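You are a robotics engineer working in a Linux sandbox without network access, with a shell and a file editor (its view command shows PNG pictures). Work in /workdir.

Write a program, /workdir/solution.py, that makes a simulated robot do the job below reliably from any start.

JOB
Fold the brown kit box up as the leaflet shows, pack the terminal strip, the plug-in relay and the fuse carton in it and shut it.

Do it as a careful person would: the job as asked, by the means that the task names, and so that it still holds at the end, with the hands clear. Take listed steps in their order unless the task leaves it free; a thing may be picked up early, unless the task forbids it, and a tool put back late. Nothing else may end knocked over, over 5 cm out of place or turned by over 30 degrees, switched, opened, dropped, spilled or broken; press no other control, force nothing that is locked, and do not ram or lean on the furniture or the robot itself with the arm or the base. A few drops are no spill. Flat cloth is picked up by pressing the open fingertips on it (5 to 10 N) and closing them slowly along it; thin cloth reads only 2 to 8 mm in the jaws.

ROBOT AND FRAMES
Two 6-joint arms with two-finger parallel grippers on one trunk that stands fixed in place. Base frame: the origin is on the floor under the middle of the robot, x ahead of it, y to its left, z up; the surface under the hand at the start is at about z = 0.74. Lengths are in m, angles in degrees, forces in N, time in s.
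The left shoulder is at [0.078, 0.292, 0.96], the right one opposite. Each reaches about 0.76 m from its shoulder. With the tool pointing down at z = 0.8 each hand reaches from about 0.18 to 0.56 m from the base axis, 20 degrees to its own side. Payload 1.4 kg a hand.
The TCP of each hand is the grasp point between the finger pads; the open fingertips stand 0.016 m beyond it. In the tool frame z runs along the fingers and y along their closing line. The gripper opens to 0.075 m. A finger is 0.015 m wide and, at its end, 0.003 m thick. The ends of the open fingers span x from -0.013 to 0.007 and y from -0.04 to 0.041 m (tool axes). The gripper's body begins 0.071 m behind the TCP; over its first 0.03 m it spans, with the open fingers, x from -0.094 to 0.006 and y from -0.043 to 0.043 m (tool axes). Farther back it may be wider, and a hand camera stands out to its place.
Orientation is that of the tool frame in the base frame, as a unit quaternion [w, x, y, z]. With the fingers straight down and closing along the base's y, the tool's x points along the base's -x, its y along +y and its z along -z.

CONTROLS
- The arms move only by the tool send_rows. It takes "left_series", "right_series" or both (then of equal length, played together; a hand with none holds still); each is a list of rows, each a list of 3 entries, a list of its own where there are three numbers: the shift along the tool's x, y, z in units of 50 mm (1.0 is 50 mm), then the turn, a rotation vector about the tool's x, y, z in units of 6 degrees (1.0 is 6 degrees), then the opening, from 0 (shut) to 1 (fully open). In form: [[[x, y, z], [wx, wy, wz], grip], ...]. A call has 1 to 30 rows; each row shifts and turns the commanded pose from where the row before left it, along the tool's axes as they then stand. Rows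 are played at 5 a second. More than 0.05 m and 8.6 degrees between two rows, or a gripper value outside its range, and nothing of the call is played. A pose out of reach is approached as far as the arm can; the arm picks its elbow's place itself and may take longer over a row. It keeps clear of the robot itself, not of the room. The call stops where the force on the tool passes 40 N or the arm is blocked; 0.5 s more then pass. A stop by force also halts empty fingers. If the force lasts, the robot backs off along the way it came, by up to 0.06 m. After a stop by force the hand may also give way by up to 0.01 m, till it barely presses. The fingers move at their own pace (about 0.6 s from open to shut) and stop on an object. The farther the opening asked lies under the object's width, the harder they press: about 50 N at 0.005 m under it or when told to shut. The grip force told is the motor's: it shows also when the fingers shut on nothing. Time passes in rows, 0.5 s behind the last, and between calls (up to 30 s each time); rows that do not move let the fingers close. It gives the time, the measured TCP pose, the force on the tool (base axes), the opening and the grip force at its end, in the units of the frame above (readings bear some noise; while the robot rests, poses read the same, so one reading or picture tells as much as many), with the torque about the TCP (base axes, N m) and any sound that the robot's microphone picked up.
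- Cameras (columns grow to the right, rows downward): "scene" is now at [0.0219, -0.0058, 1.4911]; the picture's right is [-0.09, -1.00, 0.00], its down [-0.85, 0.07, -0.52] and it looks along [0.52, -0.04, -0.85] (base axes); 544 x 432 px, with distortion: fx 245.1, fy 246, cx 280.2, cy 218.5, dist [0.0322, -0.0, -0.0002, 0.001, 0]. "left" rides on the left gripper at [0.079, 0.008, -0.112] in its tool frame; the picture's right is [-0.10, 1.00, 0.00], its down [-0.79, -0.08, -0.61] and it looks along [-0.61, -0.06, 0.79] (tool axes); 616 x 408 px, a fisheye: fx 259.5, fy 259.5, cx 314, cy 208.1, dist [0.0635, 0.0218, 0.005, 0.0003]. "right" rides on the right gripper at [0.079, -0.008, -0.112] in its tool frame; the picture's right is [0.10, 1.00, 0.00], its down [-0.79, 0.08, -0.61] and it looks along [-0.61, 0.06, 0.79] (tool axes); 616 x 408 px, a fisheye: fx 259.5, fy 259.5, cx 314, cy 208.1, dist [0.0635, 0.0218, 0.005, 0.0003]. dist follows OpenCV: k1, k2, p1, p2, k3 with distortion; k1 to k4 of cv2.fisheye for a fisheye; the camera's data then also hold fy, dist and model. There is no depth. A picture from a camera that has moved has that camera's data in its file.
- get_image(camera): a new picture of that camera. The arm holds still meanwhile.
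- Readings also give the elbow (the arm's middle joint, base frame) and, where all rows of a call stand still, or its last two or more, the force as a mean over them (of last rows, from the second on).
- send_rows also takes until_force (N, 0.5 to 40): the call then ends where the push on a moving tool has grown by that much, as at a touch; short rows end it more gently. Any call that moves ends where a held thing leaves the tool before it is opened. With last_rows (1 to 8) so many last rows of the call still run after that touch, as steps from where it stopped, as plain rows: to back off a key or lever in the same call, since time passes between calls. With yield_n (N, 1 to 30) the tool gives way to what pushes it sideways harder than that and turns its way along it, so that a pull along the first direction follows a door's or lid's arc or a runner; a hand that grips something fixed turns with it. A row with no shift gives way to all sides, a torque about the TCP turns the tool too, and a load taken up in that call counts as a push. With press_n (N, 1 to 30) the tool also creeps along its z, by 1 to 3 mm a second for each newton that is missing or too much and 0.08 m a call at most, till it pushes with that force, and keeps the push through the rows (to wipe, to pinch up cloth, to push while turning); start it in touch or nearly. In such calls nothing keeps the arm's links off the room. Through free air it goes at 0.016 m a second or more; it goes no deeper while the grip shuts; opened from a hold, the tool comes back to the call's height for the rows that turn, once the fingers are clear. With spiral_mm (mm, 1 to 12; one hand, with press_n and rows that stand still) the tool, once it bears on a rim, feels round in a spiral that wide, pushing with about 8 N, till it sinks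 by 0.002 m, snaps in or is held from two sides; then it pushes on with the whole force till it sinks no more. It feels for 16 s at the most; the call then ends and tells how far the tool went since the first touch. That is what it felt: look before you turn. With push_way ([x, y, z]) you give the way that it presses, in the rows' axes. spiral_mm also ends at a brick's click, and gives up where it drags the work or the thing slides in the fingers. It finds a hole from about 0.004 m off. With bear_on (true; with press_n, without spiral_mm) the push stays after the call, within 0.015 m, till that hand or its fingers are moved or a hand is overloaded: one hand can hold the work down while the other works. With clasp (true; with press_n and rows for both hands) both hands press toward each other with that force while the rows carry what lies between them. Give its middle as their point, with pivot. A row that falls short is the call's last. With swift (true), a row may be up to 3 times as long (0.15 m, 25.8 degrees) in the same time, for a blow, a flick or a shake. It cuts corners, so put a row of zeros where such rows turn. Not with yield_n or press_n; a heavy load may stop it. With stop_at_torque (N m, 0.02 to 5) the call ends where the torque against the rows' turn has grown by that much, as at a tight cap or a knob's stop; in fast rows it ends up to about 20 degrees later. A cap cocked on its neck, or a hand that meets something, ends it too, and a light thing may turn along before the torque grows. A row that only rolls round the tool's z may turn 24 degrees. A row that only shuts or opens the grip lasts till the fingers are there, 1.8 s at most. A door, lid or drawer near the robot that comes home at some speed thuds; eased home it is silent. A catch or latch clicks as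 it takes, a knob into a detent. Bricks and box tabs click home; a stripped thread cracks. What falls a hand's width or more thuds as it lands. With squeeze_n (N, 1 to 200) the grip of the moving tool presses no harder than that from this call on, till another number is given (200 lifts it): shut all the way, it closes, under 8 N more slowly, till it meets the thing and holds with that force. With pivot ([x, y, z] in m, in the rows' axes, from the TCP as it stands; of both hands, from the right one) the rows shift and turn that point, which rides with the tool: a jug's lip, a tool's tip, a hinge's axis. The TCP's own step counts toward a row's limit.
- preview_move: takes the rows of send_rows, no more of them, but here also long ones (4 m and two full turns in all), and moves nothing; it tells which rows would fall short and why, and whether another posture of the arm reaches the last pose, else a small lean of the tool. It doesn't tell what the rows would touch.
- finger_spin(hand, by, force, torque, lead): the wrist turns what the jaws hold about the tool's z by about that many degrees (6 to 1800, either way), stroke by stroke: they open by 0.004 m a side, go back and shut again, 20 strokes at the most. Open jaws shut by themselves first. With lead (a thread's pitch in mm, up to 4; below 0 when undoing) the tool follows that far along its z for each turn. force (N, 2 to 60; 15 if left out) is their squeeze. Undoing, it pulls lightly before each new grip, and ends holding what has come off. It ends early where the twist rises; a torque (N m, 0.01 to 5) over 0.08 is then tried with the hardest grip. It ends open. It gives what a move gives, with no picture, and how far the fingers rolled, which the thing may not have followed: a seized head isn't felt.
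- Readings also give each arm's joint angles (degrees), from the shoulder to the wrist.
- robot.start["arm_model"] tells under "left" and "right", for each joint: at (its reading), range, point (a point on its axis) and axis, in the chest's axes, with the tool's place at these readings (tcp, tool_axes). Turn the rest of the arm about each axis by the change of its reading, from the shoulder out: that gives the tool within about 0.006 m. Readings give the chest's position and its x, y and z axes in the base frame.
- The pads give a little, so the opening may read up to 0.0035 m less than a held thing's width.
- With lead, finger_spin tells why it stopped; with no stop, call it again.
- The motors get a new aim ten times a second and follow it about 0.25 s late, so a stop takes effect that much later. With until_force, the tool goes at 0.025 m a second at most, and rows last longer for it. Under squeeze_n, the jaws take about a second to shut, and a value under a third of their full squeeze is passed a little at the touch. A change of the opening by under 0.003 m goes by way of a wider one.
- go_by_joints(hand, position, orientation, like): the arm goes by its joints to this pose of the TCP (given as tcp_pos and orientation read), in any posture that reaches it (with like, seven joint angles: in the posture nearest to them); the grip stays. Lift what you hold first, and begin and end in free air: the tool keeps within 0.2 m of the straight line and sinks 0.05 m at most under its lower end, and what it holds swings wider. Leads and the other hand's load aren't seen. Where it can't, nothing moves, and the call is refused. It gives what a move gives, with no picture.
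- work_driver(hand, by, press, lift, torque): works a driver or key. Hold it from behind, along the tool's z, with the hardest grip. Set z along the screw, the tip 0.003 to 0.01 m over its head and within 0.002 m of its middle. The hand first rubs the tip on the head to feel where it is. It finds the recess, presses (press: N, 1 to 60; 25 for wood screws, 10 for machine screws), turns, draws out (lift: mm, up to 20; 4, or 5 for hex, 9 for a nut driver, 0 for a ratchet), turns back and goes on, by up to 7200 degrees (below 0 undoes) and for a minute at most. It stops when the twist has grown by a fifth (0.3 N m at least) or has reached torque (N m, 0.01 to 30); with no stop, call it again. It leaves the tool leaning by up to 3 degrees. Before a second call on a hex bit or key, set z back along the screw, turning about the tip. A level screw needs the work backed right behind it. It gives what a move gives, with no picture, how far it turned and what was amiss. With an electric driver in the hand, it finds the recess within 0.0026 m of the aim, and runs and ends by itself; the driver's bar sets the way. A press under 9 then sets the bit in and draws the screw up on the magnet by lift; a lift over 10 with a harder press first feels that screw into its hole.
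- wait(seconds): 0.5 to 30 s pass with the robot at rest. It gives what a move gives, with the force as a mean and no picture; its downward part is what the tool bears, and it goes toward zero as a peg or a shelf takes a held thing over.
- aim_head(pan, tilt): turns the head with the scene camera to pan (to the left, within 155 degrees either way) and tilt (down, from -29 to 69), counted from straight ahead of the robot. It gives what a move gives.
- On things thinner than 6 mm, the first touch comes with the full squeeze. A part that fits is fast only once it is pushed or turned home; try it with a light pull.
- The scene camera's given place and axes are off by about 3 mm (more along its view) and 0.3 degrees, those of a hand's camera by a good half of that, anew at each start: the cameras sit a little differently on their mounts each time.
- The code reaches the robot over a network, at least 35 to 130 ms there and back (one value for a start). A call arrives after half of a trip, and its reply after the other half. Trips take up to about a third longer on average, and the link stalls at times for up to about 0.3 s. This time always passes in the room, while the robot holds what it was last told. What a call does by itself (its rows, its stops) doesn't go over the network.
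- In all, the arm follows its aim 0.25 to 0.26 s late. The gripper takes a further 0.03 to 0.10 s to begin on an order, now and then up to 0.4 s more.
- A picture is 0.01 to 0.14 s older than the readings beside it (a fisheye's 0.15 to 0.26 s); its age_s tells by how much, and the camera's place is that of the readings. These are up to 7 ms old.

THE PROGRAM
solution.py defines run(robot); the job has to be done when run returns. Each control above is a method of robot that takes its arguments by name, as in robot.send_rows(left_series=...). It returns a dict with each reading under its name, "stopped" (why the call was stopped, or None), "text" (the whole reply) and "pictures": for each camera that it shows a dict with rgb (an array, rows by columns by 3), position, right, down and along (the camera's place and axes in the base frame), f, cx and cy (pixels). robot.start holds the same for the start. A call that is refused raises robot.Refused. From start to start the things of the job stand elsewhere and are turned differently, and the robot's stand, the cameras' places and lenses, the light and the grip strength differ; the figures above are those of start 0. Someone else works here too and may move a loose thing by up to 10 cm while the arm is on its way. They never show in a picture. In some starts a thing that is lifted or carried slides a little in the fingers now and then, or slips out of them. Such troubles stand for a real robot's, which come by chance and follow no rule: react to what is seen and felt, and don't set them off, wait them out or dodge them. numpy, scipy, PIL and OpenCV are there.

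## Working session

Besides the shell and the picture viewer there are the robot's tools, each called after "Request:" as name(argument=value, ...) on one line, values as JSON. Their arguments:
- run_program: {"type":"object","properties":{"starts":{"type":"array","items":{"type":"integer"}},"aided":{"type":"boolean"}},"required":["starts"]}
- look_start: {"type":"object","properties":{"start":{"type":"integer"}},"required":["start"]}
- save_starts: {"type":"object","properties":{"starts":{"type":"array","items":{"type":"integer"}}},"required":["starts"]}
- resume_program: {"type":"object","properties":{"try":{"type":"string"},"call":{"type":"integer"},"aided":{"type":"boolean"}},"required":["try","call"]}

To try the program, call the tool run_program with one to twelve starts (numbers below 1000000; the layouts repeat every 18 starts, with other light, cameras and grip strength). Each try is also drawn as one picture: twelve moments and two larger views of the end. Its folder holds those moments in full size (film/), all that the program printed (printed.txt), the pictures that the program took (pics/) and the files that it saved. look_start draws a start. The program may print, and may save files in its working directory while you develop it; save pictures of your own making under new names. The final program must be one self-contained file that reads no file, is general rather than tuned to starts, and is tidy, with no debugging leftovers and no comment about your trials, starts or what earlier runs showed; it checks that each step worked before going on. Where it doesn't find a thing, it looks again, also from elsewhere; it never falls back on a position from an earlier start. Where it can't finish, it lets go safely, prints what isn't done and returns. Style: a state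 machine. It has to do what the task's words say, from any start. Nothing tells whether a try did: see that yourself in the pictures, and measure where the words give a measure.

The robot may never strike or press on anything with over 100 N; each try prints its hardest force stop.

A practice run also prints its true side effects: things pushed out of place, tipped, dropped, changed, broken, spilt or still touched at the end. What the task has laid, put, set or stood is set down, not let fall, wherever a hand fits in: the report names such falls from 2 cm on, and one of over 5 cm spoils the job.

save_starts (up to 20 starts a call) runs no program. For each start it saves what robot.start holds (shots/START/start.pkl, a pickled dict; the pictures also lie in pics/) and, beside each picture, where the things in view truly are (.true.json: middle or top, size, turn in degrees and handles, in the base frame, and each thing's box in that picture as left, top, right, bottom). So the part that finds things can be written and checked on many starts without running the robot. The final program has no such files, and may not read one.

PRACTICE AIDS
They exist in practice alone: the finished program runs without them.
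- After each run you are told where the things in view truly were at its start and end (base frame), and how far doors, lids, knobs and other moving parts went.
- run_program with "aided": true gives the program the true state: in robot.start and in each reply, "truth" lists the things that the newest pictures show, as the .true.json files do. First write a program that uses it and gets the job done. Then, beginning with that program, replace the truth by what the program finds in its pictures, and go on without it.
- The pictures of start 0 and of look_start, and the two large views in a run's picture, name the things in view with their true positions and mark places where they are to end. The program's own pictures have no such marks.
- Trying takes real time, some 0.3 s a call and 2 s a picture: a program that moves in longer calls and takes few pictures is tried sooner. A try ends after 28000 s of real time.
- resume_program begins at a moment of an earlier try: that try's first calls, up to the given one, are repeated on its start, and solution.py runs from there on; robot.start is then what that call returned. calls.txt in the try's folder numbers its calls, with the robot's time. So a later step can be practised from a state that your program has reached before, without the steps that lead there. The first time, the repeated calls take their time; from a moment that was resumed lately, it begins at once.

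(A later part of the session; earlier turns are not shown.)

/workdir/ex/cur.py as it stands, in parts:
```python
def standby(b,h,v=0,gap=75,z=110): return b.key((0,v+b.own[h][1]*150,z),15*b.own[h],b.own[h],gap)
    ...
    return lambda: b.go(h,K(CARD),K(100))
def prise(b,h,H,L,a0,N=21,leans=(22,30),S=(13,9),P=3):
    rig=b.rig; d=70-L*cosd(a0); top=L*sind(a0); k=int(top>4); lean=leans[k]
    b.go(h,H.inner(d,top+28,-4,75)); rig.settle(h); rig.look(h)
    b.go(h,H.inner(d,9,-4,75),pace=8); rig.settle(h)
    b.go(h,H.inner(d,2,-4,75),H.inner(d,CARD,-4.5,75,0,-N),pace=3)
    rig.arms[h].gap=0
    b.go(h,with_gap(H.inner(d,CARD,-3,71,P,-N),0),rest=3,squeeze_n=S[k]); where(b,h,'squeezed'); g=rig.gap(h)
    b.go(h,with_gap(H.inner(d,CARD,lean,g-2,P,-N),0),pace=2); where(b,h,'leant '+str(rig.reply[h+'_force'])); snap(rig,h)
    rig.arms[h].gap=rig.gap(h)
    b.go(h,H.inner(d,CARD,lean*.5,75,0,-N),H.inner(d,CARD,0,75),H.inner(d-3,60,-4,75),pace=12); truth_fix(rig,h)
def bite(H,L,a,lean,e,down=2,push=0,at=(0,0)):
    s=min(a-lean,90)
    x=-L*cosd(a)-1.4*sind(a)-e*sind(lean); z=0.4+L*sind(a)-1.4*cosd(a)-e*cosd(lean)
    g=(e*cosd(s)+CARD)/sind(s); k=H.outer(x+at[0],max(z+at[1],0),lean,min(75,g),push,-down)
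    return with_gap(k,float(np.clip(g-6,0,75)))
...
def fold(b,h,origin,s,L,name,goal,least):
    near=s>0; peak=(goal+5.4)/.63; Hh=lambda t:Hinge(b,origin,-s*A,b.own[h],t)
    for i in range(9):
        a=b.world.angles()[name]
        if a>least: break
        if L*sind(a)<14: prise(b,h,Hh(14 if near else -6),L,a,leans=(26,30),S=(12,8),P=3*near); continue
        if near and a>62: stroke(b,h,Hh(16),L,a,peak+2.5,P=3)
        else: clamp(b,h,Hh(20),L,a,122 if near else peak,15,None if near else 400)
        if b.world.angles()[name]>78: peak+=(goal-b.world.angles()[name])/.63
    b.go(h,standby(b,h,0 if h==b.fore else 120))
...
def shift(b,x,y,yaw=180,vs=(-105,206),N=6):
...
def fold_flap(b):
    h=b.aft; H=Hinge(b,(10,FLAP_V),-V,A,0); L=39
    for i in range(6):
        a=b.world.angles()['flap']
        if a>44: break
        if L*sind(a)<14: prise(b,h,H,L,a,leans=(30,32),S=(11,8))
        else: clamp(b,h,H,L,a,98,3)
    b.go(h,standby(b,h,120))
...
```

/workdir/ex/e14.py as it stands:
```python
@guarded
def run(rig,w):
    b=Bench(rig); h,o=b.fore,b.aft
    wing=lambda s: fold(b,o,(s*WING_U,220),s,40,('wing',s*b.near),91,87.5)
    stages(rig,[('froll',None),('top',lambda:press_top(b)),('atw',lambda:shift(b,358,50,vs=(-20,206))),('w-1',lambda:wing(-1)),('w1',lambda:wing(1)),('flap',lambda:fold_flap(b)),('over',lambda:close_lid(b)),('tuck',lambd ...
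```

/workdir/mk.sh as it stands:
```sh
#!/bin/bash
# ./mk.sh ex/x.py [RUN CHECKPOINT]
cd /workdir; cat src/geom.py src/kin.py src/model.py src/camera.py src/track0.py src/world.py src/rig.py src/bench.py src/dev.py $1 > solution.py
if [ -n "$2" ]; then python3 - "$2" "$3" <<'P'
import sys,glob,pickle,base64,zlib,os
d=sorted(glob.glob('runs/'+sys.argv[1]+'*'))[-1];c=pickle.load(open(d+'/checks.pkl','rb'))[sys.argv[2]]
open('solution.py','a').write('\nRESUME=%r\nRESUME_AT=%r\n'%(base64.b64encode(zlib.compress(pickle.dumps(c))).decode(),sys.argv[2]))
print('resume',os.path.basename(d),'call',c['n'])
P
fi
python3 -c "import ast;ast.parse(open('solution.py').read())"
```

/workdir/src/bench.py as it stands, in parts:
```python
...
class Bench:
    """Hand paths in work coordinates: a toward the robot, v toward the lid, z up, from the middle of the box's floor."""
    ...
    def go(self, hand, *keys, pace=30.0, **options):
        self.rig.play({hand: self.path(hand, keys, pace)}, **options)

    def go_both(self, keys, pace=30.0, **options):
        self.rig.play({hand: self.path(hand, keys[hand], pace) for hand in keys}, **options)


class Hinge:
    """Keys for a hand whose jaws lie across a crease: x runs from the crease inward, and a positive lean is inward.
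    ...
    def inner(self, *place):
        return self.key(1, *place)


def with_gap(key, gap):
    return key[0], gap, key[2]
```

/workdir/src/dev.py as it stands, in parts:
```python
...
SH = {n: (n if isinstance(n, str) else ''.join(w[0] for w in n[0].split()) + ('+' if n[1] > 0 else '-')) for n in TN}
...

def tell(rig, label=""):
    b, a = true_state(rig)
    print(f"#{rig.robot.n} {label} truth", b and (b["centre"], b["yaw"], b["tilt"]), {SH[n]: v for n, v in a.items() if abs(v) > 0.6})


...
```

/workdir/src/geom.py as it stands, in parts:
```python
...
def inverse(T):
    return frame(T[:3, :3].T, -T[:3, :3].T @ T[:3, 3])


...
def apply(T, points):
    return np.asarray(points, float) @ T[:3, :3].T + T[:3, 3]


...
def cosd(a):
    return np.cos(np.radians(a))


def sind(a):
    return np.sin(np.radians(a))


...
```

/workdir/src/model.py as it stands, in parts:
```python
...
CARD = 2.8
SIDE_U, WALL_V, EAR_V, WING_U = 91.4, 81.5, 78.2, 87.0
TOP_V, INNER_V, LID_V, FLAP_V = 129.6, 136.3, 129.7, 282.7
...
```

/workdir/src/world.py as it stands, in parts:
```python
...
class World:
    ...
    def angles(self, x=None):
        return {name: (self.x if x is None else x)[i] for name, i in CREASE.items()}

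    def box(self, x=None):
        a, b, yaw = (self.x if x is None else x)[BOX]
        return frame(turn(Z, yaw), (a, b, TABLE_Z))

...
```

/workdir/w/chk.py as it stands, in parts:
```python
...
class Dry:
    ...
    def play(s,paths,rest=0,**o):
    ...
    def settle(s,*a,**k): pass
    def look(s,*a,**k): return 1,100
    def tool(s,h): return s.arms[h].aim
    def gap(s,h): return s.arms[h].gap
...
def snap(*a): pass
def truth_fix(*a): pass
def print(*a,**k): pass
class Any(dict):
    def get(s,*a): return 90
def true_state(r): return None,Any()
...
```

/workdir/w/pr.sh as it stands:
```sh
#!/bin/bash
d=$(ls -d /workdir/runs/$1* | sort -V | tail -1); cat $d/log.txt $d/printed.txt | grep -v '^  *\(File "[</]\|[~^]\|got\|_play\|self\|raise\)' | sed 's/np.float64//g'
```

```bash
cd /workdir; w/pr.sh | cut -c1-200
```

```text
#45  right truth ([0.352, 0.051, 0.742], 180.0, 0) {}
probe 21 12 0 30 0 -6
   ang 0.1 gap 74.2 outer [-44.5  -1.2] inner [29.5  3.7] v 217.18296022023114 F [-7.1, -1.7, 22.0] 0.0 felt [  0.4   0.6 -22.5]
   ang 0.4 gap 62.2 outer [-38.2  -0.5] inner [24.   1.7] v 216.92770856485603 F [0.1, 0.1, 20.6] 12.9 felt [ -0.2   0.2 -19.5]
   ang 5.3 gap 61.9 outer [-37.6   3.2] inner [24.3  2. ] v 215.07393627180798 F [2.8, 0.5, 19.8] 12.1 felt [ -0.2   0.2 -19.4]
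   ang 8.5 gap 61.9 outer [-37.2   5.9] inner [24.6  2. ] v 214.81185059265252 F [3.3, 0.3, 19.5] 11.6 felt [ -0.2   0.2 -19.3]
   ang 0.8 gap 33.9 outer [-11.2   5.2] inner [22.5  2.1] v 214.92548506761867 F [0.3, -0.5, 19.2] 0.0 felt [ -0.4   0.6 -19.2]
#65  right truth ([0.354, 0.05, 0.742], 180.0, 0) {'w-': 0.8}
probe 21 12 0 30 0.35 -6
   ang 0.8 gap 74.2 outer [-43.8  -1.8] inner [30.2  3.9] v 217.64302739421393 F [-5.3, -0.1, 22.4] 0.0 felt [  0.2   0.5 -22.7]
   ang 0.8 gap 63.6 outer [-38.  -1.] inner [25.5  1.7] v 215.15969288738 F [1.5, 1.1, 19.3] 11.9 felt [ -0.2   0.3 -19.6]
   ang 5.3 gap 63.3 outer [-38.    2.3] inner [25.3  1.6] v 214.9719062563687 F [3.1, 0.1, 19.8] 10.8 felt [ -0.3   0.3 -19.3]
   ang 8.7 gap 63.3 outer [-37.5   5.5] inner [25.7  1.7] v 214.8201106600616 F [2.5, 0.6, 19.7] 9.2 felt [ -0.3   0.3 -19.2]
   ang 0.9 gap 42.0 outer [-17.5   5.7] inner [24.4  2. ] v 214.98783013250622 F [0.0, -0.6, 20.3] 0.0 felt [ -0.5   0.5 -19.3]
   ang 0.9 gap 23.2 outer [-0.6  5.1] inner [22.4  2.1] v 215.4193468462316 F [-1.4, 0.4, 18.2] 0.0 felt [ -0.9   0.8 -19.2]
#85  right truth ([0.358, 0.05, 0.742], 180.0, 0) {'w-': 0.9}
probe 24 8 0 30 0.35 0
   ang 0.9 gap 74.5 outer [-46.1  -3.3] inner [28.2  1.9] v 218.50457163713108 F [-6.4, -1.1, 23.7] 0.0 felt [  0.3   0.2 -24.6]
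   ang 1.1 gap 59.1 outer [-36.4  -2.1] inner [22.6  0.6] v 217.77387187479957 F [0.6, 1.1, 22.5] 14.5 felt [  0.    0.1 -21.8]
   ang 7.1 gap 58.8 outer [-36.2   2.1] inner [22.5  0.8] v 216.25075859638682 F [2.9, 0.5, 21.5] 8.8 felt [  0.   -0.  -21.5]
   ang 11.4 gap 58.5 outer [-35.1   4.8] inner [23.2  0.6] v 216.41158923053297 F [3.3, 1.9, 22.9] 8.6 felt [  0.2  -0.1 -21.2]
   ang 15.8 gap 58.2 outer [-34.6   8. ] inner [23.1  0.9] v 216.26734983945846 F [3.7, 0.3, 21.5] 6.5 felt [  0.3  -0.  -20.9]
   ang 21.5 gap 58.0 outer [-32.3  11.1] inner [24.7  0.5] v 216.1632842348489 F [3.5, 0.3, 22.4] 4.0 felt [  0.5   0.2 -20.2]
   ang 5.7 gap 37.2 outer [-13.8  11.5] inner [22.1  1.6] v 215.84658523647397 F [1.3, -0.3, 17.1] 0.0 felt [  0.7   0.2 -17.2]
#114  right truth ([0.358, 0.049, 0.742], 180.0, 0) {'w-': 5.7}
```

```bash
cd /workdir; cat > /tmp/d2.py <<'E'
exec(open('/workdir/ex/lib2.py').read())
def run(rig,w):
    b=Bench(rig); h,o=b.fore,b.aft
    for t in (0,7,14):
        b.go_both({h:[standby(b,h)],o:[standby(b,o,120)]})
        rig.tag=f'wing{t}'; prise(b,o,Hinge(b,(WING_U,220),-A,V,t),40,0,leans=(30,30),P=3)
        b.go_both({h:[standby(b,h)],o:[standby(b,o,120)]})
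        rig.tag=f'side{t}'; prise(b,h,Hinge(b,(SIDE_U,-30),-A,-V,t),48,0,leans=(30,30),P=3)
E
python3 w/chk.py /tmp/d2.py "[(400,50,180),(415,50,180)]" all | grep -E "^\(|wing.* (room|body) r|side.* (room|body) l"
cat > ex/e15.py <<'E'
def probe(b,h,H,L,name,N=22,S=10,P=0,d=None,share=.3,steps=((3,40),(7,30),(11,20),(16,10),(21,20),(26,10)),SS=None):
    rig=b.rig; d=d or 70-L; g0=d+L+5
    def ang():
        rig.robot.get_image(camera=h); T=inverse(b.world.box())@rig.tool(h); g=rig.gap(h)
        P=np.array([apply(T,[0,s*g/2,16])*b.mirror for s in (1,-1)]); x=(P[:,:2]-H.origin)@H.inward; k=np.argsort(x)
        print('   ang',true_state(rig)[1].get(name),'gap',round(g,1),'outer',np.r_[x[k[0]],P[k[0],2]],'inner',np.r_[x[k[1]],P[k[1],2]],'F',rig.reply[h+'_force'],rig.reply[h+'_gripper_force'])
    def K(lean,g,P,sh=0):
        k=H.inner(d,CARD,lean,g,P,-N); k[2][4]*=1-2*sh; return k
    print('probe',name,N,S,P,d,share,H.tilt,SS)
    b.go(h,H.inner(d,28,-4,g0)); rig.settle(h); rig.look(h)
    b.go(h,H.inner(d,9,-4,g0),pace=8); rig.settle(h)
    b.go(h,H.inner(d,2,-4,g0),K(-4.5,g0,0,share),pace=3)
    rig.arms[h].gap=0
    b.go(h,with_gap(K(-3,g0-4,P,share),0),rest=3,squeeze_n=S); ang(); g=rig.gap(h)
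    for i,(l,c) in enumerate(steps):
        if SS=='rel': c=rig.gap(h)-4.5
        if SS=='alt': c=0
        rig.arms[h].gap=c; b.go(h,with_gap(K(l,g,P),c),pace=2,**(dict(squeeze_n=S+1-i%2) if SS=='alt' else {})); ang()
        if rig.gap(h)<g0-35: break
    rig.arms[h].gap=rig.gap(h)
    b.go(h,H.inner(d,CARD,0,75,0,-N),H.inner(d,CARD,0,75),H.inner(d-3,60,-4,75),pace=12); truth_fix(rig,h)
    return b.world.angles()[name]>3
@guarded
def run(rig,w):
    b=Bench(rig); h,o=b.aft,b.fore
    b.go(h,standby(b,h,120)); snap(rig,h)
    probe(b,h,Hinge(b,(-WING_U,220),A,V,0),40,('wing',-b.near))
    probe(b,h,Hinge(b,(10,FLAP_V),-V,A,0),39,'flap',SS='alt')
    b.go(h,standby(b,h,120))
    probe(b,o,Hinge(b,(-SIDE_U,0),A,-V,0),48,('side',-b.near),SS='rel')
E
cat ex/lib2.py ex/e15.py > ex/cur.py; ./mk.sh ex/cur.py 037 at-1
```

```text
(400, 50, 180)
   wing0 room r 35 (array([ 56., 220.,   4.]), array([ 24.,  60.,  82.,  53.,  78., -71.]))
   wing0 body r 35 [ 94. 220.   0.]
   side0 room l 30 (array([ 69., -30.,   4.]), array([ 35.,  67.,  68.,  58.,  76., -61.]))
   side0 body l 29 [107. -30.   0.]
   wing7 room r 36 (array([ 94., 220.,   1.]), array([ 34.,  26., 139.,  19.,  82., -55.]))
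   wing7 body r 28 [ 94. 220.   1.]
   side7 room l 36 (array([ 69., -30.,   4.]), array([ 33.,  64.,  75.,  52.,  73., -63.]))
   side7 body l 22 [107. -30.   1.]
   wing14 room r 32 (array([ 94., 220.,   1.]), array([ 29.,  23., 143.,  17.,  78., -59.]))
   wing14 body r 22 [ 94. 220.   1.]
   side14 room l 40 (array([ 69., -30.,   5.]), array([ 30.,  60.,  81.,  48.,  69., -64.]))
   side14 body l 18 [107. -30.   1.]
(415, 50, 180)
   wing0 room r 32 (array([ 56., 220.,   4.]), array([ 23.,  63.,  76.,  56.,  79., -72.]))
   wing0 body r 48 [ 94. 220.   0.]
   side0 room l 26 (array([ 69., -30.,   4.]), array([ 34.,  71.,  62.,  62.,  76., -62.]))
   side0 body l 42 [107. -30.   0.]
   wing7 room r 35 (array([ 56., 220.,   4.]), array([ 21.,  61.,  80.,  53.,  75., -74.]))
   wing7 body r 42 [ 94. 220.   1.]
   side7 room l 32 (array([ 69., -30.,   4.]), array([ 32.,  67.,  69.,  56.,  73., -64.]))
   side7 body l 35 [107. -30.   1.]
   wing14 room r 35 (array([ 94., 220.,   1.]), array([ 28.,  25., 140.,  18.,  78., -60.]))
   wing14 body r 37 [ 94. 220.   1.]
   side14 room l 37 (array([ 69., -30.,   5.]), array([ 29.,  63.,  76.,  51.,  69., -65.]))
   side14 body l 32 [107. -30.   1.]
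resume 037_start1 call 43
```

Request:
resume_program(try="037_start1", call=43, aided=true)

```text
start 1: the program ran to its end; ended at 123 s after 75 calls; force stops 0; side effects: none; picture: runs/051_start1/film.png
truly, at the start (base frame, m): brown kit box middle [0.376, 0.073, 0.741], turned -179.0 degrees; terminal strip middle [0.473, 0.29, 0.75], turned 171.0 degrees; brown kit box inside top [0.376, 0.071, 0.743], turned -179.0 degrees; plug-in relay middle [0.428, 0.355, 0.75], turned -50.0 degrees; fuse carton middle [0.4, -0.413, 0.75], turned -79.0 degrees; brown kit box right back ear middle [0.263, -0.035, 0.741], turned to 0.0 degrees (shut 90.0, open 0.0); brown kit box right lid wing middle [0.275, -0.139, 0.741], turned to 0.0 degrees (shut 90.0, open 0.0); brown kit box back wall middle [0.378, -0.033, 0.741], turned to -0.0 degrees (shut 90.0, open 0.0); brown kit box lid middle [0.38, -0.134, 0.741], turned to 0.0 degrees (shut 90.0, open 0.0); brown kit box right side middle [0.26, 0.07, 0.741], turned to 0.0 degrees (shut 90.0, open 0.0); brown kit box lid flap middle [0.382, -0.23, 0.741], turned to 0.0 degrees (shut 90.0, open 0.0); brown kit box left lid wing middle [0.486, -0.134, 0.741], turned to 0.0 degrees (shut 90.0, open 0.0); brown kit box left back ear middle [0.493, -0.03, 0.741], turned to 0.0 degrees (shut 90.0, open 0.0); brown kit box right front ear middle [0.258, 0.178, 0.741], turned to -0.0 degrees (shut 90.0, open 0.0); brown kit box left side middle [0.491, 0.075, 0.741], turned to 0.0 degrees (shut 90.0, open 0.0); brown kit box front wall middle [0.373, 0.178, 0.741], turned to -0.0 degrees (shut 90.0, open 0.0)
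truly, at the end (base frame, m): brown kit box middle [0.354, 0.047, 0.741], turned 180.0 degrees; brown kit box inside top [0.354, 0.045, 0.743], turned 180.0 degrees; plug-in relay middle [0.428, 0.355, 0.75], turned -50.0 degrees; fuse carton middle [0.4, -0.413, 0.75], turned -79.0 degrees; brown kit box left side middle [0.469, 0.046, 0.744], turned to 5.3 degrees (shut 90.0, open 0.0); brown kit box lid flap middle [0.352, -0.255, 0.746], turned to 13.7 degrees (shut 90.0, open 0.0); brown kit box left back ear middle [0.469, -0.059, 0.744], turned to 0.1 degrees (shut 90.0, open 0.0); brown kit box left front ear middle [0.47, 0.154, 0.744], turned to 0.0 degrees (shut 90.0, open 0.0); brown kit box lid middle [0.353, -0.159, 0.742], turned to -0.1 degrees (shut 90.0, open 0.0); brown kit box back wall middle [0.353, -0.059, 0.742], turned to 0.0 degrees (shut 90.0, open 0.0); brown kit box front wall middle [0.355, 0.153, 0.742], turned to 0.0 degrees (shut 90.0, open 0.0); brown kit box right lid wing middle [0.247, -0.162, 0.742], turned to 0.3 degrees (shut 90.0, open 0.0); brown kit box left lid wing middle [0.458, -0.163, 0.742], turned to 0.5 degrees (shut 90.0, open 0.0); brown kit box wall top middle [0.355, 0.18, 0.742], turned to 0.2 degrees (shut 90.0, open 0.0); leaflet middle [0.673, 0.026, 0.873], turned -86.0 degrees; brown kit box inner wall middle [0.355, 0.207, 0.742], turned to -0.0 degrees (shut 90.0, open 0.0)
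truly, parts that move: brown kit box right back ear turns from 90 (shut) to 0 (open) degrees: 0 at the start, 0 to 0 on the way, 0 at the end; brown kit box right lid wing turns from 90 (shut) to 0 (open) degrees: 0 at the start, 0 to 0.3 on the way, 0.3 at the end; brown kit box back wall turns from 90 (shut) to 0 (open) degrees: -0 at the start, -0.1 to 0.1 on the way, 0 at the end; brown kit box lid turns from 90 (shut) to 0 (open) degrees: 0 at the start, -0.1 to 0.1 on the way, -0.1 at the end; brown kit box right side turns from 90 (shut) to 0 (open) degrees: 0 at the start, 0 to 0 on the way, 0 at the end; brown kit box lid flap turns from 90 (shut) to 0 (open) degrees: 0 at the start, 0 to 37.8 on the way, 13.7 at the end; brown kit box left lid wing turns from 90 (shut) to 0 (open) degrees: 0 at the start, 0 to 0.5 on the way, 0.5 at the end; brown kit box left back ear turns from 90 (shut) to 0 (open) degrees: 0 at the start, 0 to 0.1 on the way, 0.1 at the end
```

```bash
cd /workdir; w/pr.sh | cut -c1-200
```

```text
#45  right truth ([0.352, 0.051, 0.742], 180.0, 0) {}
probe ('wing', -1) 22 10 0 30 0.3 0 None
   ang 0.3 gap 57.1 outer [-36.8  -0.5] inner [20.3  1.6] F [2.8, 1.1, 19.6] 7.7
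   ang 0.5 gap 39.5 outer [-21.6   5.1] inner [17.8  2.1] F [1.9, 1.0, 19.6] 0.0
#60  right truth ([0.353, 0.05, 0.742], 180.0, 0) {}
probe flap 22 10 0 31 0.3 0 alt
   ang 0.2 gap 61.9 outer [-38.9  -0.8] inner [22.9  1.7] F [0.8, -0.2, 21.2] 5.8
   ang 10.0 gap 60.5 outer [-37.    6.2] inner [23.3  1.9] F [-0.4, -3.4, 22.0] 8.4
   ang 15.9 gap 60.2 outer [-35.9  10.2] inner [23.8  2.1] F [-0.3, -1.9, 21.6] 6.4
   ang 22.2 gap 59.6 outer [-34.3  14.1] inner [24.1  2.3] F [-0.5, -2.8, 23.1] 7.2
   ang 30.0 gap 58.5 outer [-31.   19.3] inner [25.   2.6] F [-1.0, -2.3, 20.3] 6.5
   ang 37.8 gap 57.4 outer [-27.2  23.7] inner [26.1  2.6] F [-1.5, -2.0, 18.7] 7.5
   ang 13.7 gap 36.1 outer [-8. 18.] inner [24.8  2.9] F [-1.4, -0.2, 19.2] 0.0
#85  right truth ([0.353, 0.047, 0.742], 180.0, 0) {'flap': 13.7}
probe ('side', -1) 22 10 0 22 0.3 0 rel
   ang 0.2 gap 60.8 outer [-45.   -1.6] inner [15.8  0.9] F [-1.6, -0.1, 18.3] 14.3
   ang 9.0 gap 60.5 outer [-44.6   6.2] inner [15.7  1.5] F [3.3, -1.7, 21.2] 12.3
   ang 14.1 gap 60.2 outer [-43.6  10.3] inner [16.   1.6] F [2.9, -1.2, 21.0] 10.0
   ang 19.0 gap 59.9 outer [-42.3  14.4] inner [16.2  1.8] F [2.3, -2.9, 19.5] 8.2
   ang 5.3 gap 55.7 outer [-37.1  18.1] inner [16.3  2.3] F [2.2, -2.1, 16.7] 0.0
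   ang 5.3 gap 51.0 outer [-31.5  21.4] inner [16.   2.9] F [1.6, -1.1, 13.5] 0.1
   ang 5.3 gap 45.6 outer [-25.6  23.3] inner [15.4  3.4] F [1.2, -1.3, 12.3] 0.0
#116  left truth ([0.354, 0.047, 0.741], 180.0, 0) {'flap': 13.7, 's-': 5.3}
```

```bash
cd /workdir; cat > ex/e15.py <<'E'
def probe(b,h,H,L,name,N=20,S=5,P=0,d=None,share=.3,steps=(1,5,9,13,17,20,23)):
    rig=b.rig; d=d or 70-L; g0=d+L+5; out=[]
    def ang():
        rig.robot.get_image(camera=h); out.append((true_state(rig)[1].get(name),round(rig.gap(h),1),rig.reply[h+'_gripper_force']))
    def K(lean,g,P,sh=0):
        k=H.inner(d,CARD,lean,g,P,-N); k[2][4]*=1-2*sh; return k
    b.go(h,H.inner(d,28,-4,g0)); rig.settle(h); rig.look(h)
    b.go(h,H.inner(d,9,-4,g0),pace=8); rig.settle(h)
    b.go(h,H.inner(d,2,-4,g0),K(-4.5,g0,0,share),pace=3)
    rig.arms[h].gap=0
    b.go(h,with_gap(K(-3,g0-4,P,share),0),rest=3,squeeze_n=S); ang(); g=rig.gap(h)
    for i,l in enumerate(steps):
        b.go(h,with_gap(K(l,g,P),0),pace=2,squeeze_n=S+.5*(1-i%2)); ang()
        if rig.gap(h)<g0-30: break
    rig.arms[h].gap=rig.gap(h)
    b.go(h,H.inner(d,CARD,0,75,0,-N),H.inner(d,CARD,0,75),H.inner(d-3,60,-4,75),pace=12); truth_fix(rig,h)
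    print('probe',name,N,S,P,d,share,H.tilt,out)
@guarded
def run(rig,w):
    b=Bench(rig); h,o=b.aft,b.fore
    b.go(h,standby(b,h,120)); snap(rig,h)
    probe(b,h,Hinge(b,(-WING_U,220),A,V,0),40,('wing',-b.near))
    probe(b,h,Hinge(b,(10,FLAP_V),-V,A,0),39,'flap',S=7)
    b.go(h,standby(b,h,120))
    probe(b,o,Hinge(b,(-SIDE_U,0),A,-V,0),48,('side',-b.near))
    b.go(o,standby(b,o)); shift(b,405,50,vs=(-30,206))
    probe(b,h,Hinge(b,(WING_U,220),-A,V,0),40,('wing',b.near),S=6)
    b.go(h,standby(b,h,120))
    probe(b,o,Hinge(b,(SIDE_U,0),-A,-V,0),48,('side',b.near),S=4)
    probe(b,o,Hinge(b,(18,-INNER_V),V,A,0),46.2,'top',S=5)
E
cat ex/lib2.py ex/e15.py > ex/cur.py; ./mk.sh ex/cur.py 037 at-1
```

```text
resume 037_start1 call 43
```

Request:
resume_program(try="037_start1", call=43, aided=true)

```text
start 1: the program ran to its end; ended at 193 s after 126 calls; force stops 0; side effects: none; picture: runs/052_start1/film.png
truly, at the start (base frame, m): brown kit box middle [0.376, 0.073, 0.741], turned -179.0 degrees; terminal strip middle [0.473, 0.29, 0.75], turned 171.0 degrees; brown kit box inside top [0.376, 0.071, 0.743], turned -179.0 degrees; plug-in relay middle [0.428, 0.355, 0.75], turned -50.0 degrees; fuse carton middle [0.4, -0.413, 0.75], turned -79.0 degrees; brown kit box right back ear middle [0.263, -0.035, 0.741], turned to 0.0 degrees (shut 90.0, open 0.0); brown kit box right lid wing middle [0.275, -0.139, 0.741], turned to 0.0 degrees (shut 90.0, open 0.0); brown kit box back wall middle [0.378, -0.033, 0.741], turned to -0.0 degrees (shut 90.0, open 0.0); brown kit box lid middle [0.38, -0.134, 0.741], turned to 0.0 degrees (shut 90.0, open 0.0); brown kit box right side middle [0.26, 0.07, 0.741], turned to 0.0 degrees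 (shut 90.0, open 0.0); brown kit box lid flap middle [0.382, -0.23, 0.741], turned to 0.0 degrees (shut 90.0, open 0.0); brown kit box left lid wing middle [0.486, -0.134, 0.741], turned to 0.0 degrees (shut 90.0, open 0.0); brown kit box left back ear middle [0.493, -0.03, 0.741], turned to 0.0 degrees (shut 90.0, open 0.0); brown kit box right front ear middle [0.258, 0.178, 0.741], turned to -0.0 degrees (shut 90.0, open 0.0); brown kit box left side middle [0.491, 0.075, 0.741], turned to 0.0 degrees (shut 90.0, open 0.0); brown kit box front wall middle [0.373, 0.178, 0.741], turned to -0.0 degrees (shut 90.0, open 0.0)
truly, at the end (base frame, m): brown kit box middle [0.39, 0.05, 0.742], turned -179.0 degrees; terminal strip middle [0.473, 0.29, 0.75], turned 171.0 degrees; brown kit box inside top [0.39, 0.049, 0.743], turned -179.0 degrees; plug-in relay middle [0.428, 0.355, 0.75], turned -50.0 degrees; fuse carton middle [0.4, -0.413, 0.75], turned -79.0 degrees; brown kit box inner wall middle [0.388, 0.21, 0.743], turned to 1.2 degrees (shut 90.0, open 0.0); brown kit box wall top middle [0.388, 0.183, 0.742], turned to 1.3 degrees (shut 90.0, open 0.0); brown kit box front wall middle [0.388, 0.156, 0.742], turned to -0.0 degrees (shut 90.0, open 0.0); brown kit box lid flap middle [0.392, -0.252, 0.742], turned to 0.2 degrees (shut 90.0, open 0.0); brown kit box right front ear middle [0.273, 0.157, 0.742], turned to 0.0 degrees (shut 90.0, open 0.0); brown kit box lid middle [0.391, -0.156, 0.741], turned to 0.0 degrees (shut 90.0, open 0.0); brown kit box left front ear middle [0.504, 0.159, 0.742], turned to 0.0 degrees (shut 90.0, open 0.0); brown kit box left lid wing middle [0.497, -0.158, 0.742], turned to 1.3 degrees (shut 90.0, open 0.0); brown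 kit box right lid wing middle [0.286, -0.16, 0.742], turned to 0.6 degrees (shut 90.0, open 0.0); brown kit box right side middle [0.274, 0.049, 0.742], turned to 0.2 degrees (shut 90.0, open 0.0); brown kit box back wall middle [0.391, -0.056, 0.741], turned to 0.0 degrees (shut 90.0, open 0.0)
truly, parts that move: brown kit box right back ear turns from 90 (shut) to 0 (open) degrees: 0 at the start, 0 to 0.2 on the way, 0.2 at the end; brown kit box right lid wing turns from 90 (shut) to 0 (open) degrees: 0 at the start, 0 to 7.3 on the way, 0.6 at the end; brown kit box back wall turns from 90 (shut) to 0 (open) degrees: -0 at the start, -0.1 to 0.1 on the way, 0 at the end; brown kit box lid turns from 90 (shut) to 0 (open) degrees: 0 at the start, -0.1 to 0.1 on the way, 0 at the end; brown kit box right side turns from 90 (shut) to 0 (open) degrees: 0 at the start, 0 to 10.2 on the way, 0.2 at the end; brown kit box lid flap turns from 90 (shut) to 0 (open) degrees: 0 at the start, 0 to 0.3 on the way, 0.2 at the end; brown kit box left lid wing turns from 90 (shut) to 0 (open) degrees: 0 at the start, 0 to 1.4 on the way, 1.3 at the end; brown kit box left back ear turns from 90 (shut) to 0 (open) degrees: 0 at the start, 0 to 0.1 on the way, 0.1 at the end
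```

```bash
cd /workdir; w/pr.sh | cut -c1-260
```

```text
#45  right truth ([0.352, 0.051, 0.742], 180.0, 0) {}
#63  right truth ([0.353, 0.05, 0.742], 180.0, 0) {'w-': 1.4}
probe ('wing', -1) 20 5 0 30 0.3 0 [(0.2, 58.5, 13.7), (1.4, 30.2, 0.5)]
#80  right truth ([0.353, 0.046, 0.742], 179.0, 0) {'w-': 1.4}
probe flap 20 7 0 31 0.3 0 [(0.2, 66.4, 5.4), (0.3, 50.4, 0.0), (0.2, 35.6, 0.5)]
#104  left truth ([0.356, 0.046, 0.742], 179.0, 0) {'w-': 1.4}
probe ('side', -1) 20 5 0 22 0.3 0 [(0.1, 59.4, 7.2), (6.1, 59.4, 5.8), (11.2, 59.1, 4.9), (0.2, 31.6, 0.1)]
#114  left truth ([0.395, 0.049, 0.741], -180.0, 0) {'w-': 1.4}
#129  right truth ([0.393, 0.049, 0.742], -180.0, 0) {'w+': 0.7, 'w-': 1.4}
probe ('wing', 1) 20 6 0 30 0.3 0 [(0.4, 63.6, 5.4), (7.3, 63.3, 4.1), (0.7, 43.4, 0.1)]
#150  left truth ([0.39, 0.048, 0.742], -180.0, 0) {'w-': 1.3}
probe ('side', 1) 20 4 0 22 0.3 0 [(0.1, 63.6, 5.6), (5.1, 63.3, 5.2), (10.2, 63.3, 4.2), (0.1, 47.6, 0.0), (0.2, 25.2, 0.0)]
#167  left truth ([0.39, 0.05, 0.742], -179.0, 0) {'top': 1.3, 'inner': 1.2, 'w-': 1.3}
probe top 20 5 0 23.799999999999997 0.3 0 [(0.4, 66.1, 4.1), (2.0, 62.7, 17.7), (1.5, 44.5, 0.1)]
```

```bash
cd /workdir; cat > ex/e15.py <<'E'
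def probe(b,h,H,L,name,N=20,P=0,share=.15,per=7,n=3):
    rig=b.rig; d=70-L; out=[]
    def ang():
        rig.robot.get_image(camera=h); out.append((true_state(rig)[1].get(name),round(rig.gap(h),1),rig.reply[h+'_gripper_force'],rig.reply[h+'_force'][2]))
    def K(lean,g,P,sh=0):
        k=H.inner(min(d,g+2-L),CARD,lean,g,P,-N); k[2][4]*=1-2*sh; return k
    b.go(h,H.inner(d,28,-4,75)); rig.settle(h); rig.look(h)
    b.go(h,H.inner(d,9,-4,75),pace=8); rig.settle(h)
    b.go(h,H.inner(d,2,-4,75),K(-4.5,75,0,share),pace=3)
    b.go(h,K(-3.5,70,P,share),pace=9,rest=1,squeeze_n=200);b.go(h,K(-3,65.5,P,share),pace=9,rest=1); ang()
    path=[]
    for i in range(n):
        g=65.5-3.3*(i+1)
        path+=[K(-3+per*(i+.33),g+3.3,P),K(-3+per*(i+.67),g,P),K(-3+per*(i+1),g,P)]
    rig.play({h:path}); ang()
    b.go(h,H.inner(d,CARD,0,75,0,-N),H.inner(d,CARD,0,75),H.inner(d-3,60,-4,75),pace=12); truth_fix(rig,h)
    print('probe',name,N,P,share,per,n,H.tilt,out)
@guarded
def run(rig,w):
    b=Bench(rig); h,o=b.aft,b.fore
    b.go(h,standby(b,h,120)); snap(rig,h)
    probe(b,h,Hinge(b,(-WING_U,220),A,V,0),40,('wing',-b.near))
    probe(b,h,Hinge(b,(10,FLAP_V),-V,A,0),39,'flap',per=8)
    b.go(h,standby(b,h,120))
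    probe(b,o,Hinge(b,(-SIDE_U,0),A,-V,0),48,('side',-b.near))
    b.go(o,standby(b,o)); shift(b,405,50,vs=(-30,206))
    probe(b,h,Hinge(b,(WING_U,220),-A,V,0),40,('wing',b.near),per=8)
    b.go(h,standby(b,h,120))
    probe(b,o,Hinge(b,(SIDE_U,0),-A,-V,0),48,('side',b.near),per=9)
    probe(b,o,Hinge(b,(18,-INNER_V),V,A,0),46.2,'top',per=9)
E
cat ex/lib2.py ex/e15.py > ex/cur.py; ./mk.sh ex/cur.py 037 at-1
```

```text
resume 037_start1 call 43
```

Request:
resume_program(try="037_start1", call=43, aided=true)

```text
start 1: the program ran to its end; ended at 196 s after 118 calls; force stops 0; side effects: none; picture: runs/053_start1/film.png
truly, at the start (base frame, m): brown kit box middle [0.376, 0.073, 0.741], turned -179.0 degrees; terminal strip middle [0.473, 0.29, 0.75], turned 171.0 degrees; brown kit box inside top [0.376, 0.071, 0.743], turned -179.0 degrees; plug-in relay middle [0.428, 0.355, 0.75], turned -50.0 degrees; fuse carton middle [0.4, -0.413, 0.75], turned -79.0 degrees; brown kit box right back ear middle [0.263, -0.035, 0.741], turned to 0.0 degrees (shut 90.0, open 0.0); brown kit box right lid wing middle [0.275, -0.139, 0.741], turned to 0.0 degrees (shut 90.0, open 0.0); brown kit box back wall middle [0.378, -0.033, 0.741], turned to -0.0 degrees (shut 90.0, open 0.0); brown kit box lid middle [0.38, -0.134, 0.741], turned to 0.0 degrees (shut 90.0, open 0.0); brown kit box right side middle [0.26, 0.07, 0.741], turned to 0.0 degrees (shut 90.0, open 0.0); brown kit box lid flap middle [0.382, -0.23, 0.741], turned to 0.0 degrees (shut 90.0, open 0.0); brown kit box left lid wing middle [0.486, -0.134, 0.741], turned to 0.0 degrees (shut 90.0, open 0.0); brown kit box left back ear middle [0.493, -0.03, 0.741], turned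 to 0.0 degrees (shut 90.0, open 0.0); brown kit box right front ear middle [0.258, 0.178, 0.741], turned to -0.0 degrees (shut 90.0, open 0.0); brown kit box left side middle [0.491, 0.075, 0.741], turned to 0.0 degrees (shut 90.0, open 0.0); brown kit box front wall middle [0.373, 0.178, 0.741], turned to -0.0 degrees (shut 90.0, open 0.0)
truly, at the end (base frame, m): brown kit box middle [0.4, 0.05, 0.742], turned 180.0 degrees; terminal strip middle [0.473, 0.29, 0.75], turned 171.0 degrees; brown kit box inside top [0.4, 0.048, 0.743], turned 180.0 degrees; plug-in relay middle [0.428, 0.355, 0.75], turned -50.0 degrees; fuse carton middle [0.4, -0.413, 0.75], turned -79.0 degrees; brown kit box inner wall middle [0.401, 0.21, 0.742], turned to 0.1 degrees (shut 90.0, open 0.0); brown kit box wall top middle [0.401, 0.183, 0.742], turned to 1.0 degrees (shut 90.0, open 0.0); brown kit box front wall middle [0.401, 0.156, 0.741], turned to -0.0 degrees (shut 90.0, open 0.0); brown kit box lid flap middle [0.399, -0.252, 0.743], turned to 4.5 degrees (shut 90.0, open 0.0); brown kit box right front ear middle [0.285, 0.158, 0.742], turned to 0.0 degrees (shut 90.0, open 0.0); brown kit box lid middle [0.399, -0.156, 0.741], turned to 0.0 degrees (shut 90.0, open 0.0); brown kit box left front ear middle [0.517, 0.157, 0.742], turned to 0.0 degrees (shut 90.0, open 0.0); brown kit box right lid wing middle [0.294, -0.159, 0.742], turned to 0.5 degrees (shut 90.0, open 0.0); brown kit box left lid wing middle [0.505, -0.16, 0.742], turned to 0.4 degrees (shut 90.0, open 0.0); brown kit box right side middle [0.285, 0.05, 0.742], turned to 0.1 degrees (shut 90.0, open 0.0); brown kit box back wall middle [0.4, -0.056, 0.742], turned to -0.0 degrees (shut 90.0, open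 0.0)
truly, parts that move: brown kit box right back ear turns from 90 (shut) to 0 (open) degrees: 0 at the start, 0 to 0.2 on the way, 0.2 at the end; brown kit box right lid wing turns from 90 (shut) to 0 (open) degrees: 0 at the start, 0 to 0.5 on the way, 0.5 at the end; brown kit box back wall turns from 90 (shut) to 0 (open) degrees: -0 at the start, -0.2 to 0.1 on the way, -0 at the end; brown kit box lid turns from 90 (shut) to 0 (open) degrees: 0 at the start, -0.1 to 0.1 on the way, 0 at the end; brown kit box right side turns from 90 (shut) to 0 (open) degrees: 0 at the start, 0 to 0.1 on the way, 0.1 at the end; brown kit box lid flap turns from 90 (shut) to 0 (open) degrees: 0 at the start, 0 to 4.5 on the way, 4.5 at the end; brown kit box left lid wing turns from 90 (shut) to 0 (open) degrees: 0 at the start, 0 to 0.4 on the way, 0.4 at the end; brown kit box left back ear turns from 90 (shut) to 0 (open) degrees: 0 at the start, 0 to 0.1 on the way, 0.1 at the end
```

```bash
cd /workdir; w/pr.sh | cut -c1-260
```

```text
#45  right truth ([0.352, 0.051, 0.742], 180.0, 0) {}
#63  right truth ([0.353, 0.05, 0.742], 180.0, 0) {}
probe ('wing', -1) 20 0 0.15 7 3 0 [(0.2, 65.0, 0.0, 17.9), (0.2, 54.9, 0.1, 18.3)]
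#81  right truth ([0.353, 0.052, 0.742], 180.0, 0) {'flap': 4.4}
probe flap 20 0 0.15 8 3 0 [(0.2, 66.9, 4.7, 19.8), (4.4, 55.2, 0.0, 21.1)]
#101  left truth ([0.354, 0.052, 0.741], 180.0, 0) {'flap': 4.4, 's-': 1.2}
probe ('side', -1) 20 0 0.15 7 3 0 [(0.1, 65.8, 0.1, 17.8), (1.2, 54.9, 0.1, 17.1)]
#111  left truth ([0.398, 0.048, 0.741], 180.0, 0) {'flap': 4.4, 's-': 1.1}
#126  right truth ([0.399, 0.049, 0.742], 180.0, 0) {'flap': 4.5}
probe ('wing', 1) 20 0 0.15 8 3 0 [(0.3, 65.8, 2.6, 21.4), (0.5, 54.9, 0.0, 18.1)]
#143  left truth ([0.4, 0.049, 0.741], 180.0, 0) {'flap': 4.5, 's-': 1.0}
probe ('side', 1) 20 0 0.15 9 3 0 [(0.0, 67.2, 11.1, 17.0), (0.1, 54.9, 0.2, 19.6)]
#159  left truth ([0.4, 0.05, 0.742], 180.0, 0) {'top': 1.0, 'flap': 4.5}
probe top 20 0 0.15 9 3 0 [(0.3, 65.8, 3.5, 15.3), (1.0, 54.6, 0.0, 20.0)]
```

```bash
cd /workdir; cat > ex/e15.py <<'E'
def probe(b,h,H,L,name,N=23,S=13,P=2,share=.2,steps=(4,10,16,21)):
    rig=b.rig; d=70-L; out=[]
    def ang(pic=0):
        if pic: rig.robot.get_image(camera=h)
        out.append((true_state(rig)[1].get(name) if pic else '',round(rig.gap(h),1),rig.reply[h+'_gripper_force'],rig.reply[h+'_force'][2]))
    def K(lean,g,P,sh=0):
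        k=H.inner(min(d,g+2-L),CARD,lean,g,P,-N); k[2][4]*=1-2*sh; return k
    b.go(h,H.inner(d-2,28,-4,75)); rig.settle(h); rig.look(h)
    b.go(h,H.inner(d+1,9,-4,75),pace=8); rig.settle(h)
    b.go(h,H.inner(d,2,-4,75),K(-4,75,0,share),pace=3)
    rig.arms[h].gap=0
    b.go(h,with_gap(K(-3,68,P,share),0),rest=3,squeeze_n=S); ang(); g=rig.gap(h)
    for i,l in enumerate(steps):
        b.go(h,with_gap(K(l,g,P),0),pace=2,squeeze_n=S-.5*((i+1)//1)*(i>0)); ang(i==len(steps)-1)
        if rig.gap(h)<g-14: break
    rig.arms[h].gap=rig.gap(h)
    b.go(h,H.inner(d,CARD,0,75,0,-N),H.inner(d,CARD,0,75),H.inner(d-3,60,-4,75),pace=12); truth_fix(rig,h)
    print('probe',name,N,S,P,share,H.tilt,out)
@guarded
def run(rig,w):
    b=Bench(rig); h,o=b.aft,b.fore
    b.go(h,standby(b,h,120)); snap(rig,h)
    probe(b,h,Hinge(b,(-WING_U,220),A,V,0),40,('wing',-b.near))
    probe(b,h,Hinge(b,(10,FLAP_V),-V,A,0),39,'flap')
    b.go(h,standby(b,h,120))
    probe(b,o,Hinge(b,(-SIDE_U,0),A,-V,0),48,('side',-b.near))
    b.go(o,standby(b,o)); shift(b,405,50,vs=(-30,206))
    probe(b,h,Hinge(b,(WING_U,220),-A,V,0),40,('wing',b.near))
    b.go(h,standby(b,h,120))
    probe(b,o,Hinge(b,(SIDE_U,0),-A,-V,0),48,('side',b.near))
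    probe(b,o,Hinge(b,(18,-INNER_V),V,A,0),46.2,'top')
E
cat ex/lib2.py ex/e15.py > ex/cur.py; ./mk.sh ex/cur.py 037 at-1
```

```text
resume 037_start1 call 43
```

Request:
resume_program(try="037_start1", call=43, aided=true)

```text
start 1: the program ran to its end; ended at 210 s after 129 calls; force stops 0; side effects: none; picture: runs/054_start1/film.png
truly, at the start (base frame, m): brown kit box middle [0.376, 0.073, 0.741], turned -179.0 degrees; terminal strip middle [0.473, 0.29, 0.75], turned 171.0 degrees; brown kit box inside top [0.376, 0.071, 0.743], turned -179.0 degrees; plug-in relay middle [0.428, 0.355, 0.75], turned -50.0 degrees; fuse carton middle [0.4, -0.413, 0.75], turned -79.0 degrees; brown kit box right back ear middle [0.263, -0.035, 0.741], turned to 0.0 degrees (shut 90.0, open 0.0); brown kit box right lid wing middle [0.275, -0.139, 0.741], turned to 0.0 degrees (shut 90.0, open 0.0); brown kit box back wall middle [0.378, -0.033, 0.741], turned to -0.0 degrees (shut 90.0, open 0.0); brown kit box lid middle [0.38, -0.134, 0.741], turned to 0.0 degrees (shut 90.0, open 0.0); brown kit box right side middle [0.26, 0.07, 0.741], turned to 0.0 degrees (shut 90.0, open 0.0); brown kit box lid flap middle [0.382, -0.23, 0.741], turned to 0.0 degrees (shut 90.0, open 0.0); brown kit box left lid wing middle [0.486, -0.134, 0.741], turned to 0.0 degrees (shut 90.0, open 0.0); brown kit box left back ear middle [0.493, -0.03, 0.741], turned to 0.0 degrees (shut 90.0, open 0.0); brown kit box right front ear middle [0.258, 0.178, 0.741], turned to -0.0 degrees (shut 90.0, open 0.0); brown kit box left side middle [0.491, 0.075, 0.741], turned to 0.0 degrees (shut 90.0, open 0.0); brown kit box front wall middle [0.373, 0.178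, 0.741], turned to -0.0 degrees (shut 90.0, open 0.0)
truly, at the end (base frame, m): brown kit box middle [0.392, 0.05, 0.742], turned -179.0 degrees; terminal strip middle [0.473, 0.29, 0.75], turned 171.0 degrees; brown kit box inside top [0.392, 0.048, 0.743], turned -179.0 degrees; plug-in relay middle [0.428, 0.355, 0.75], turned -50.0 degrees; fuse carton middle [0.4, -0.413, 0.75], turned -79.0 degrees; brown kit box inner wall middle [0.389, 0.21, 0.742], turned to -1.5 degrees (shut 90.0, open 0.0); brown kit box wall top middle [0.39, 0.183, 0.742], turned to 2.4 degrees (shut 90.0, open 0.0); brown kit box front wall middle [0.39, 0.156, 0.742], turned to -0.0 degrees (shut 90.0, open 0.0); brown kit box right front ear middle [0.275, 0.155, 0.746], turned to 0.0 degrees (shut 90.0, open 0.0); brown kit box lid flap middle [0.397, -0.252, 0.745], turned to 9.8 degrees (shut 90.0, open 0.0); brown kit box lid middle [0.395, -0.156, 0.741], turned to 0.0 degrees (shut 90.0, open 0.0); brown kit box left front ear middle [0.506, 0.159, 0.744], turned to 0.0 degrees (shut 90.0, open 0.0); brown kit box left lid wing middle [0.501, -0.158, 0.744], turned to 8.3 degrees (shut 90.0, open 0.0); brown kit box right lid wing middle [0.291, -0.161, 0.746], turned to 15.1 degrees (shut 90.0, open 0.0); brown kit box right side middle [0.277, 0.048, 0.746], turned to 11.9 degrees (shut 90.0, open 0.0); brown kit box back wall middle [0.394, -0.056, 0.741], turned to -0.0 degrees (shut 90.0, open 0.0)
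truly, parts that move: brown kit box right back ear turns from 90 (shut) to 0 (open) degrees: 0 at the start, 0 to 0.1 on the way, 0.1 at the end; brown kit box right lid wing turns from 90 (shut) to 0 (open) degrees: 0 at the start, 0 to 39.5 on the way, 15.1 at the end; brown kit box back wall turns from 90 (shut) to 0 (open) degrees: -0 at the start, -0.2 to 0.2 on the way, -0 at the end; brown kit box lid turns from 90 (shut) to 0 (open) degrees: 0 at the start, -0.2 to 0.1 on the way, 0 at the end; brown kit box right side turns from 90 (shut) to 0 (open) degrees: 0 at the start, 0 to 32.6 on the way, 11.9 at the end; brown kit box lid flap turns from 90 (shut) to 0 (open) degrees: 0 at the start, 0 to 30.4 on the way, 9.8 at the end; brown kit box left lid wing turns from 90 (shut) to 0 (open) degrees: 0 at the start, 0 to 27.1 on the way, 8.3 at the end; brown kit box left back ear turns from 90 (shut) to 0 (open) degrees: 0 at the start, 0 to 0.1 on the way, 0.1 at the end
```

```bash
cd /workdir; w/pr.sh | cut -c1-260
```

```text
#45  right truth ([0.352, 0.051, 0.742], 180.0, 0) {}
#63  right truth ([0.353, 0.05, 0.742], 180.0, 0) {'w-': 8.3}
probe ('wing', -1) 23 13 2 0.2 0 [('', 59.9, 8.9, 21.3), ('', 59.4, 13.6, 20.5), ('', 58.8, 10.6, 19.5), ('', 56.6, 8.7, 15.1), (8.3, 40.0, 0.1, 13.3)]
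#81  right truth ([0.353, 0.046, 0.742], 180.0, 0) {'flap': 9.8, 'w-': 8.3}
probe flap 23 13 2 0.2 0 [('', 67.2, 8.9, 21.0), ('', 66.4, 13.3, 22.2), ('', 65.8, 9.0, 22.2), ('', 64.1, 10.0, 22.5), (9.8, 42.6, 0.1, 21.1)]
#102  left truth ([0.354, 0.047, 0.741], 180.0, 0) {'flap': 9.8, 's-': 6.8, 'w-': 8.3}
probe ('side', -1) 23 13 2 0.2 0 [('', 64.4, 13.4, 20.6), ('', 63.8, 11.4, 19.2), ('', 63.3, 8.8, 18.7), ('', 61.6, 9.1, 16.3), (6.8, 41.7, 0.0, 11.9)]
#112  left truth ([0.392, 0.047, 0.742], -179.0, 0) {'flap': 9.8, 's-': 6.8, 'w-': 8.3}
#133  right truth ([0.393, 0.047, 0.742], -179.0, 0) {'flap': 9.8, 'w+': 15.1, 'w-': 8.3}
probe ('wing', 1) 23 13 2 0.2 0 [('', 66.6, 12.2, 24.1), ('', 66.1, 9.9, 22.1), ('', 65.2, 13.7, 22.1), ('', 63.3, 12.8, 22.8), (39.5, 60.8, 8.5, 21.0)]
#154  left truth ([0.392, 0.048, 0.741], -179.0, 0) {'flap': 9.8, 's+': 11.9, 'w+': 15.1, 's-': 6.8, 'w-': 8.3}
probe ('side', 1) 23 13 2 0.2 0 [('', 67.8, 12.3, 21.8), ('', 67.5, 11.1, 21.2), ('', 66.9, 8.2, 21.5), ('', 65.8, 11.1, 22.4), (32.6, 62.7, 9.6, 20.8)]
#170  left truth ([0.392, 0.05, 0.742], -179.0, 0) {'top': 2.4, 'inner': -1.5, 'flap': 9.8, 's+': 11.9, 'w+': 15.1, 'w-': 8.3}
probe top 23 13 2 0.2 0 [('', 66.6, 9.4, 21.4), ('', 66.4, 7.9, 21.9), ('', 65.5, 12.8, 22.9), ('', 65.0, 9.3, 20.8), (17.3, 63.0, 8.9, 21.0)]
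```

```bash
cd /workdir; grep -n "fprise" ex/*.py | grep -v cur.py | cut -c1-600 | tail -2; python3 - <<'E'
import re
s=open('ex/lib2.py').read()
i=s.index('def prise('); j=s.index('def bite(')
s=s[:i]+'''def prise(b,h,H,L,a0,N=23,steps=None,P=2):
    rig=b.rig; d=70-L*cosd(a0); top=L*sind(a0); k=int(top>4); S=(13,11)[k]; steps=steps or ((4,10,16,21),(5,13,20,26,31))[k]
    def K(lean,g,P,sh=0):
        k=H.inner(min(d,g+2-L*cosd(a0)),CARD,lean,g,P,-N); k[2][4]*=1-2*sh; return k
    b.go(h,H.inner(d-2,top+28,-4,75)); rig.settle(h); rig.look(h)
    b.go(h,H.inner(d+1,9,-4,75),pace=8); rig.settle(h)
    b.go(h,H.inner(d,2,-4,75),K(-4,75,0,.2),pace=3)
    rig.arms[h].gap=0
    b.go(h,with_gap(K(-3,68,P,.2),0),rest=3,squeeze_n=S); g=rig.gap(h); out=[g]
    for i,l in enumerate(steps):
        b.go(h,with_gap(K(l,g,P),0),pace=2,squeeze_n=S-.5*(i+1)*(i>0)); out.append(rig.gap(h))
        if rig.gap(h)<out[-2]-10: break
    print('prise',np.array(out)); rig.arms[h].gap=rig.gap(h)
    b.go(h,H.inner(d,CARD,l*.5,75,0,-N),H.inner(d,CARD,0,75),H.inner(d-3,60,-4,75),pace=12); truth_fix(rig,h)
'''+s[j:]
s=s.replace("prise(b,h,Hh(14 if near else -6),L,a,leans=(26,30),S=(12,8),P=3*near)","prise(b,h,Hh(0),L,a)").replace("prise(b,h,H,L,a,leans=(30,32),S=(11,8))","prise(b,h,H,L,a)")
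open('ex/lib2.py','w').write(s)
s=open('src/dev.py').read()
s=s.replace('''{SH[n]: v for n, v in a.items() if abs(v) > 0.6})''','''{SH[n]: v for n, v in a.items() if abs(v - TOLD.get(n, 0)) > 0.6})
    TOLD.update({n: v for n, v in a.items() if abs(v - TOLD.get(n, 0)) > 0.6})''').replace("def tell(","TOLD = {}\n\n\ndef tell(")
open('src/dev.py','w').write(s)
E
cat ex/lib2.py ex/e14.py > ex/cur.py; ./mk.sh ex/cur.py 049 atw
```

```text
ex/e13.py:10:    stages(rig,[('at1',None),('side1',lambda:side(1,340,385)),('fears',lambda:ears(b,-1)),('bears',lambda:ears(b,1)),('fprise',front),('fraise',lambda:raise_front(b)),('froll',lambda:roll_front(b))])
resume 049_start1 call 317
```

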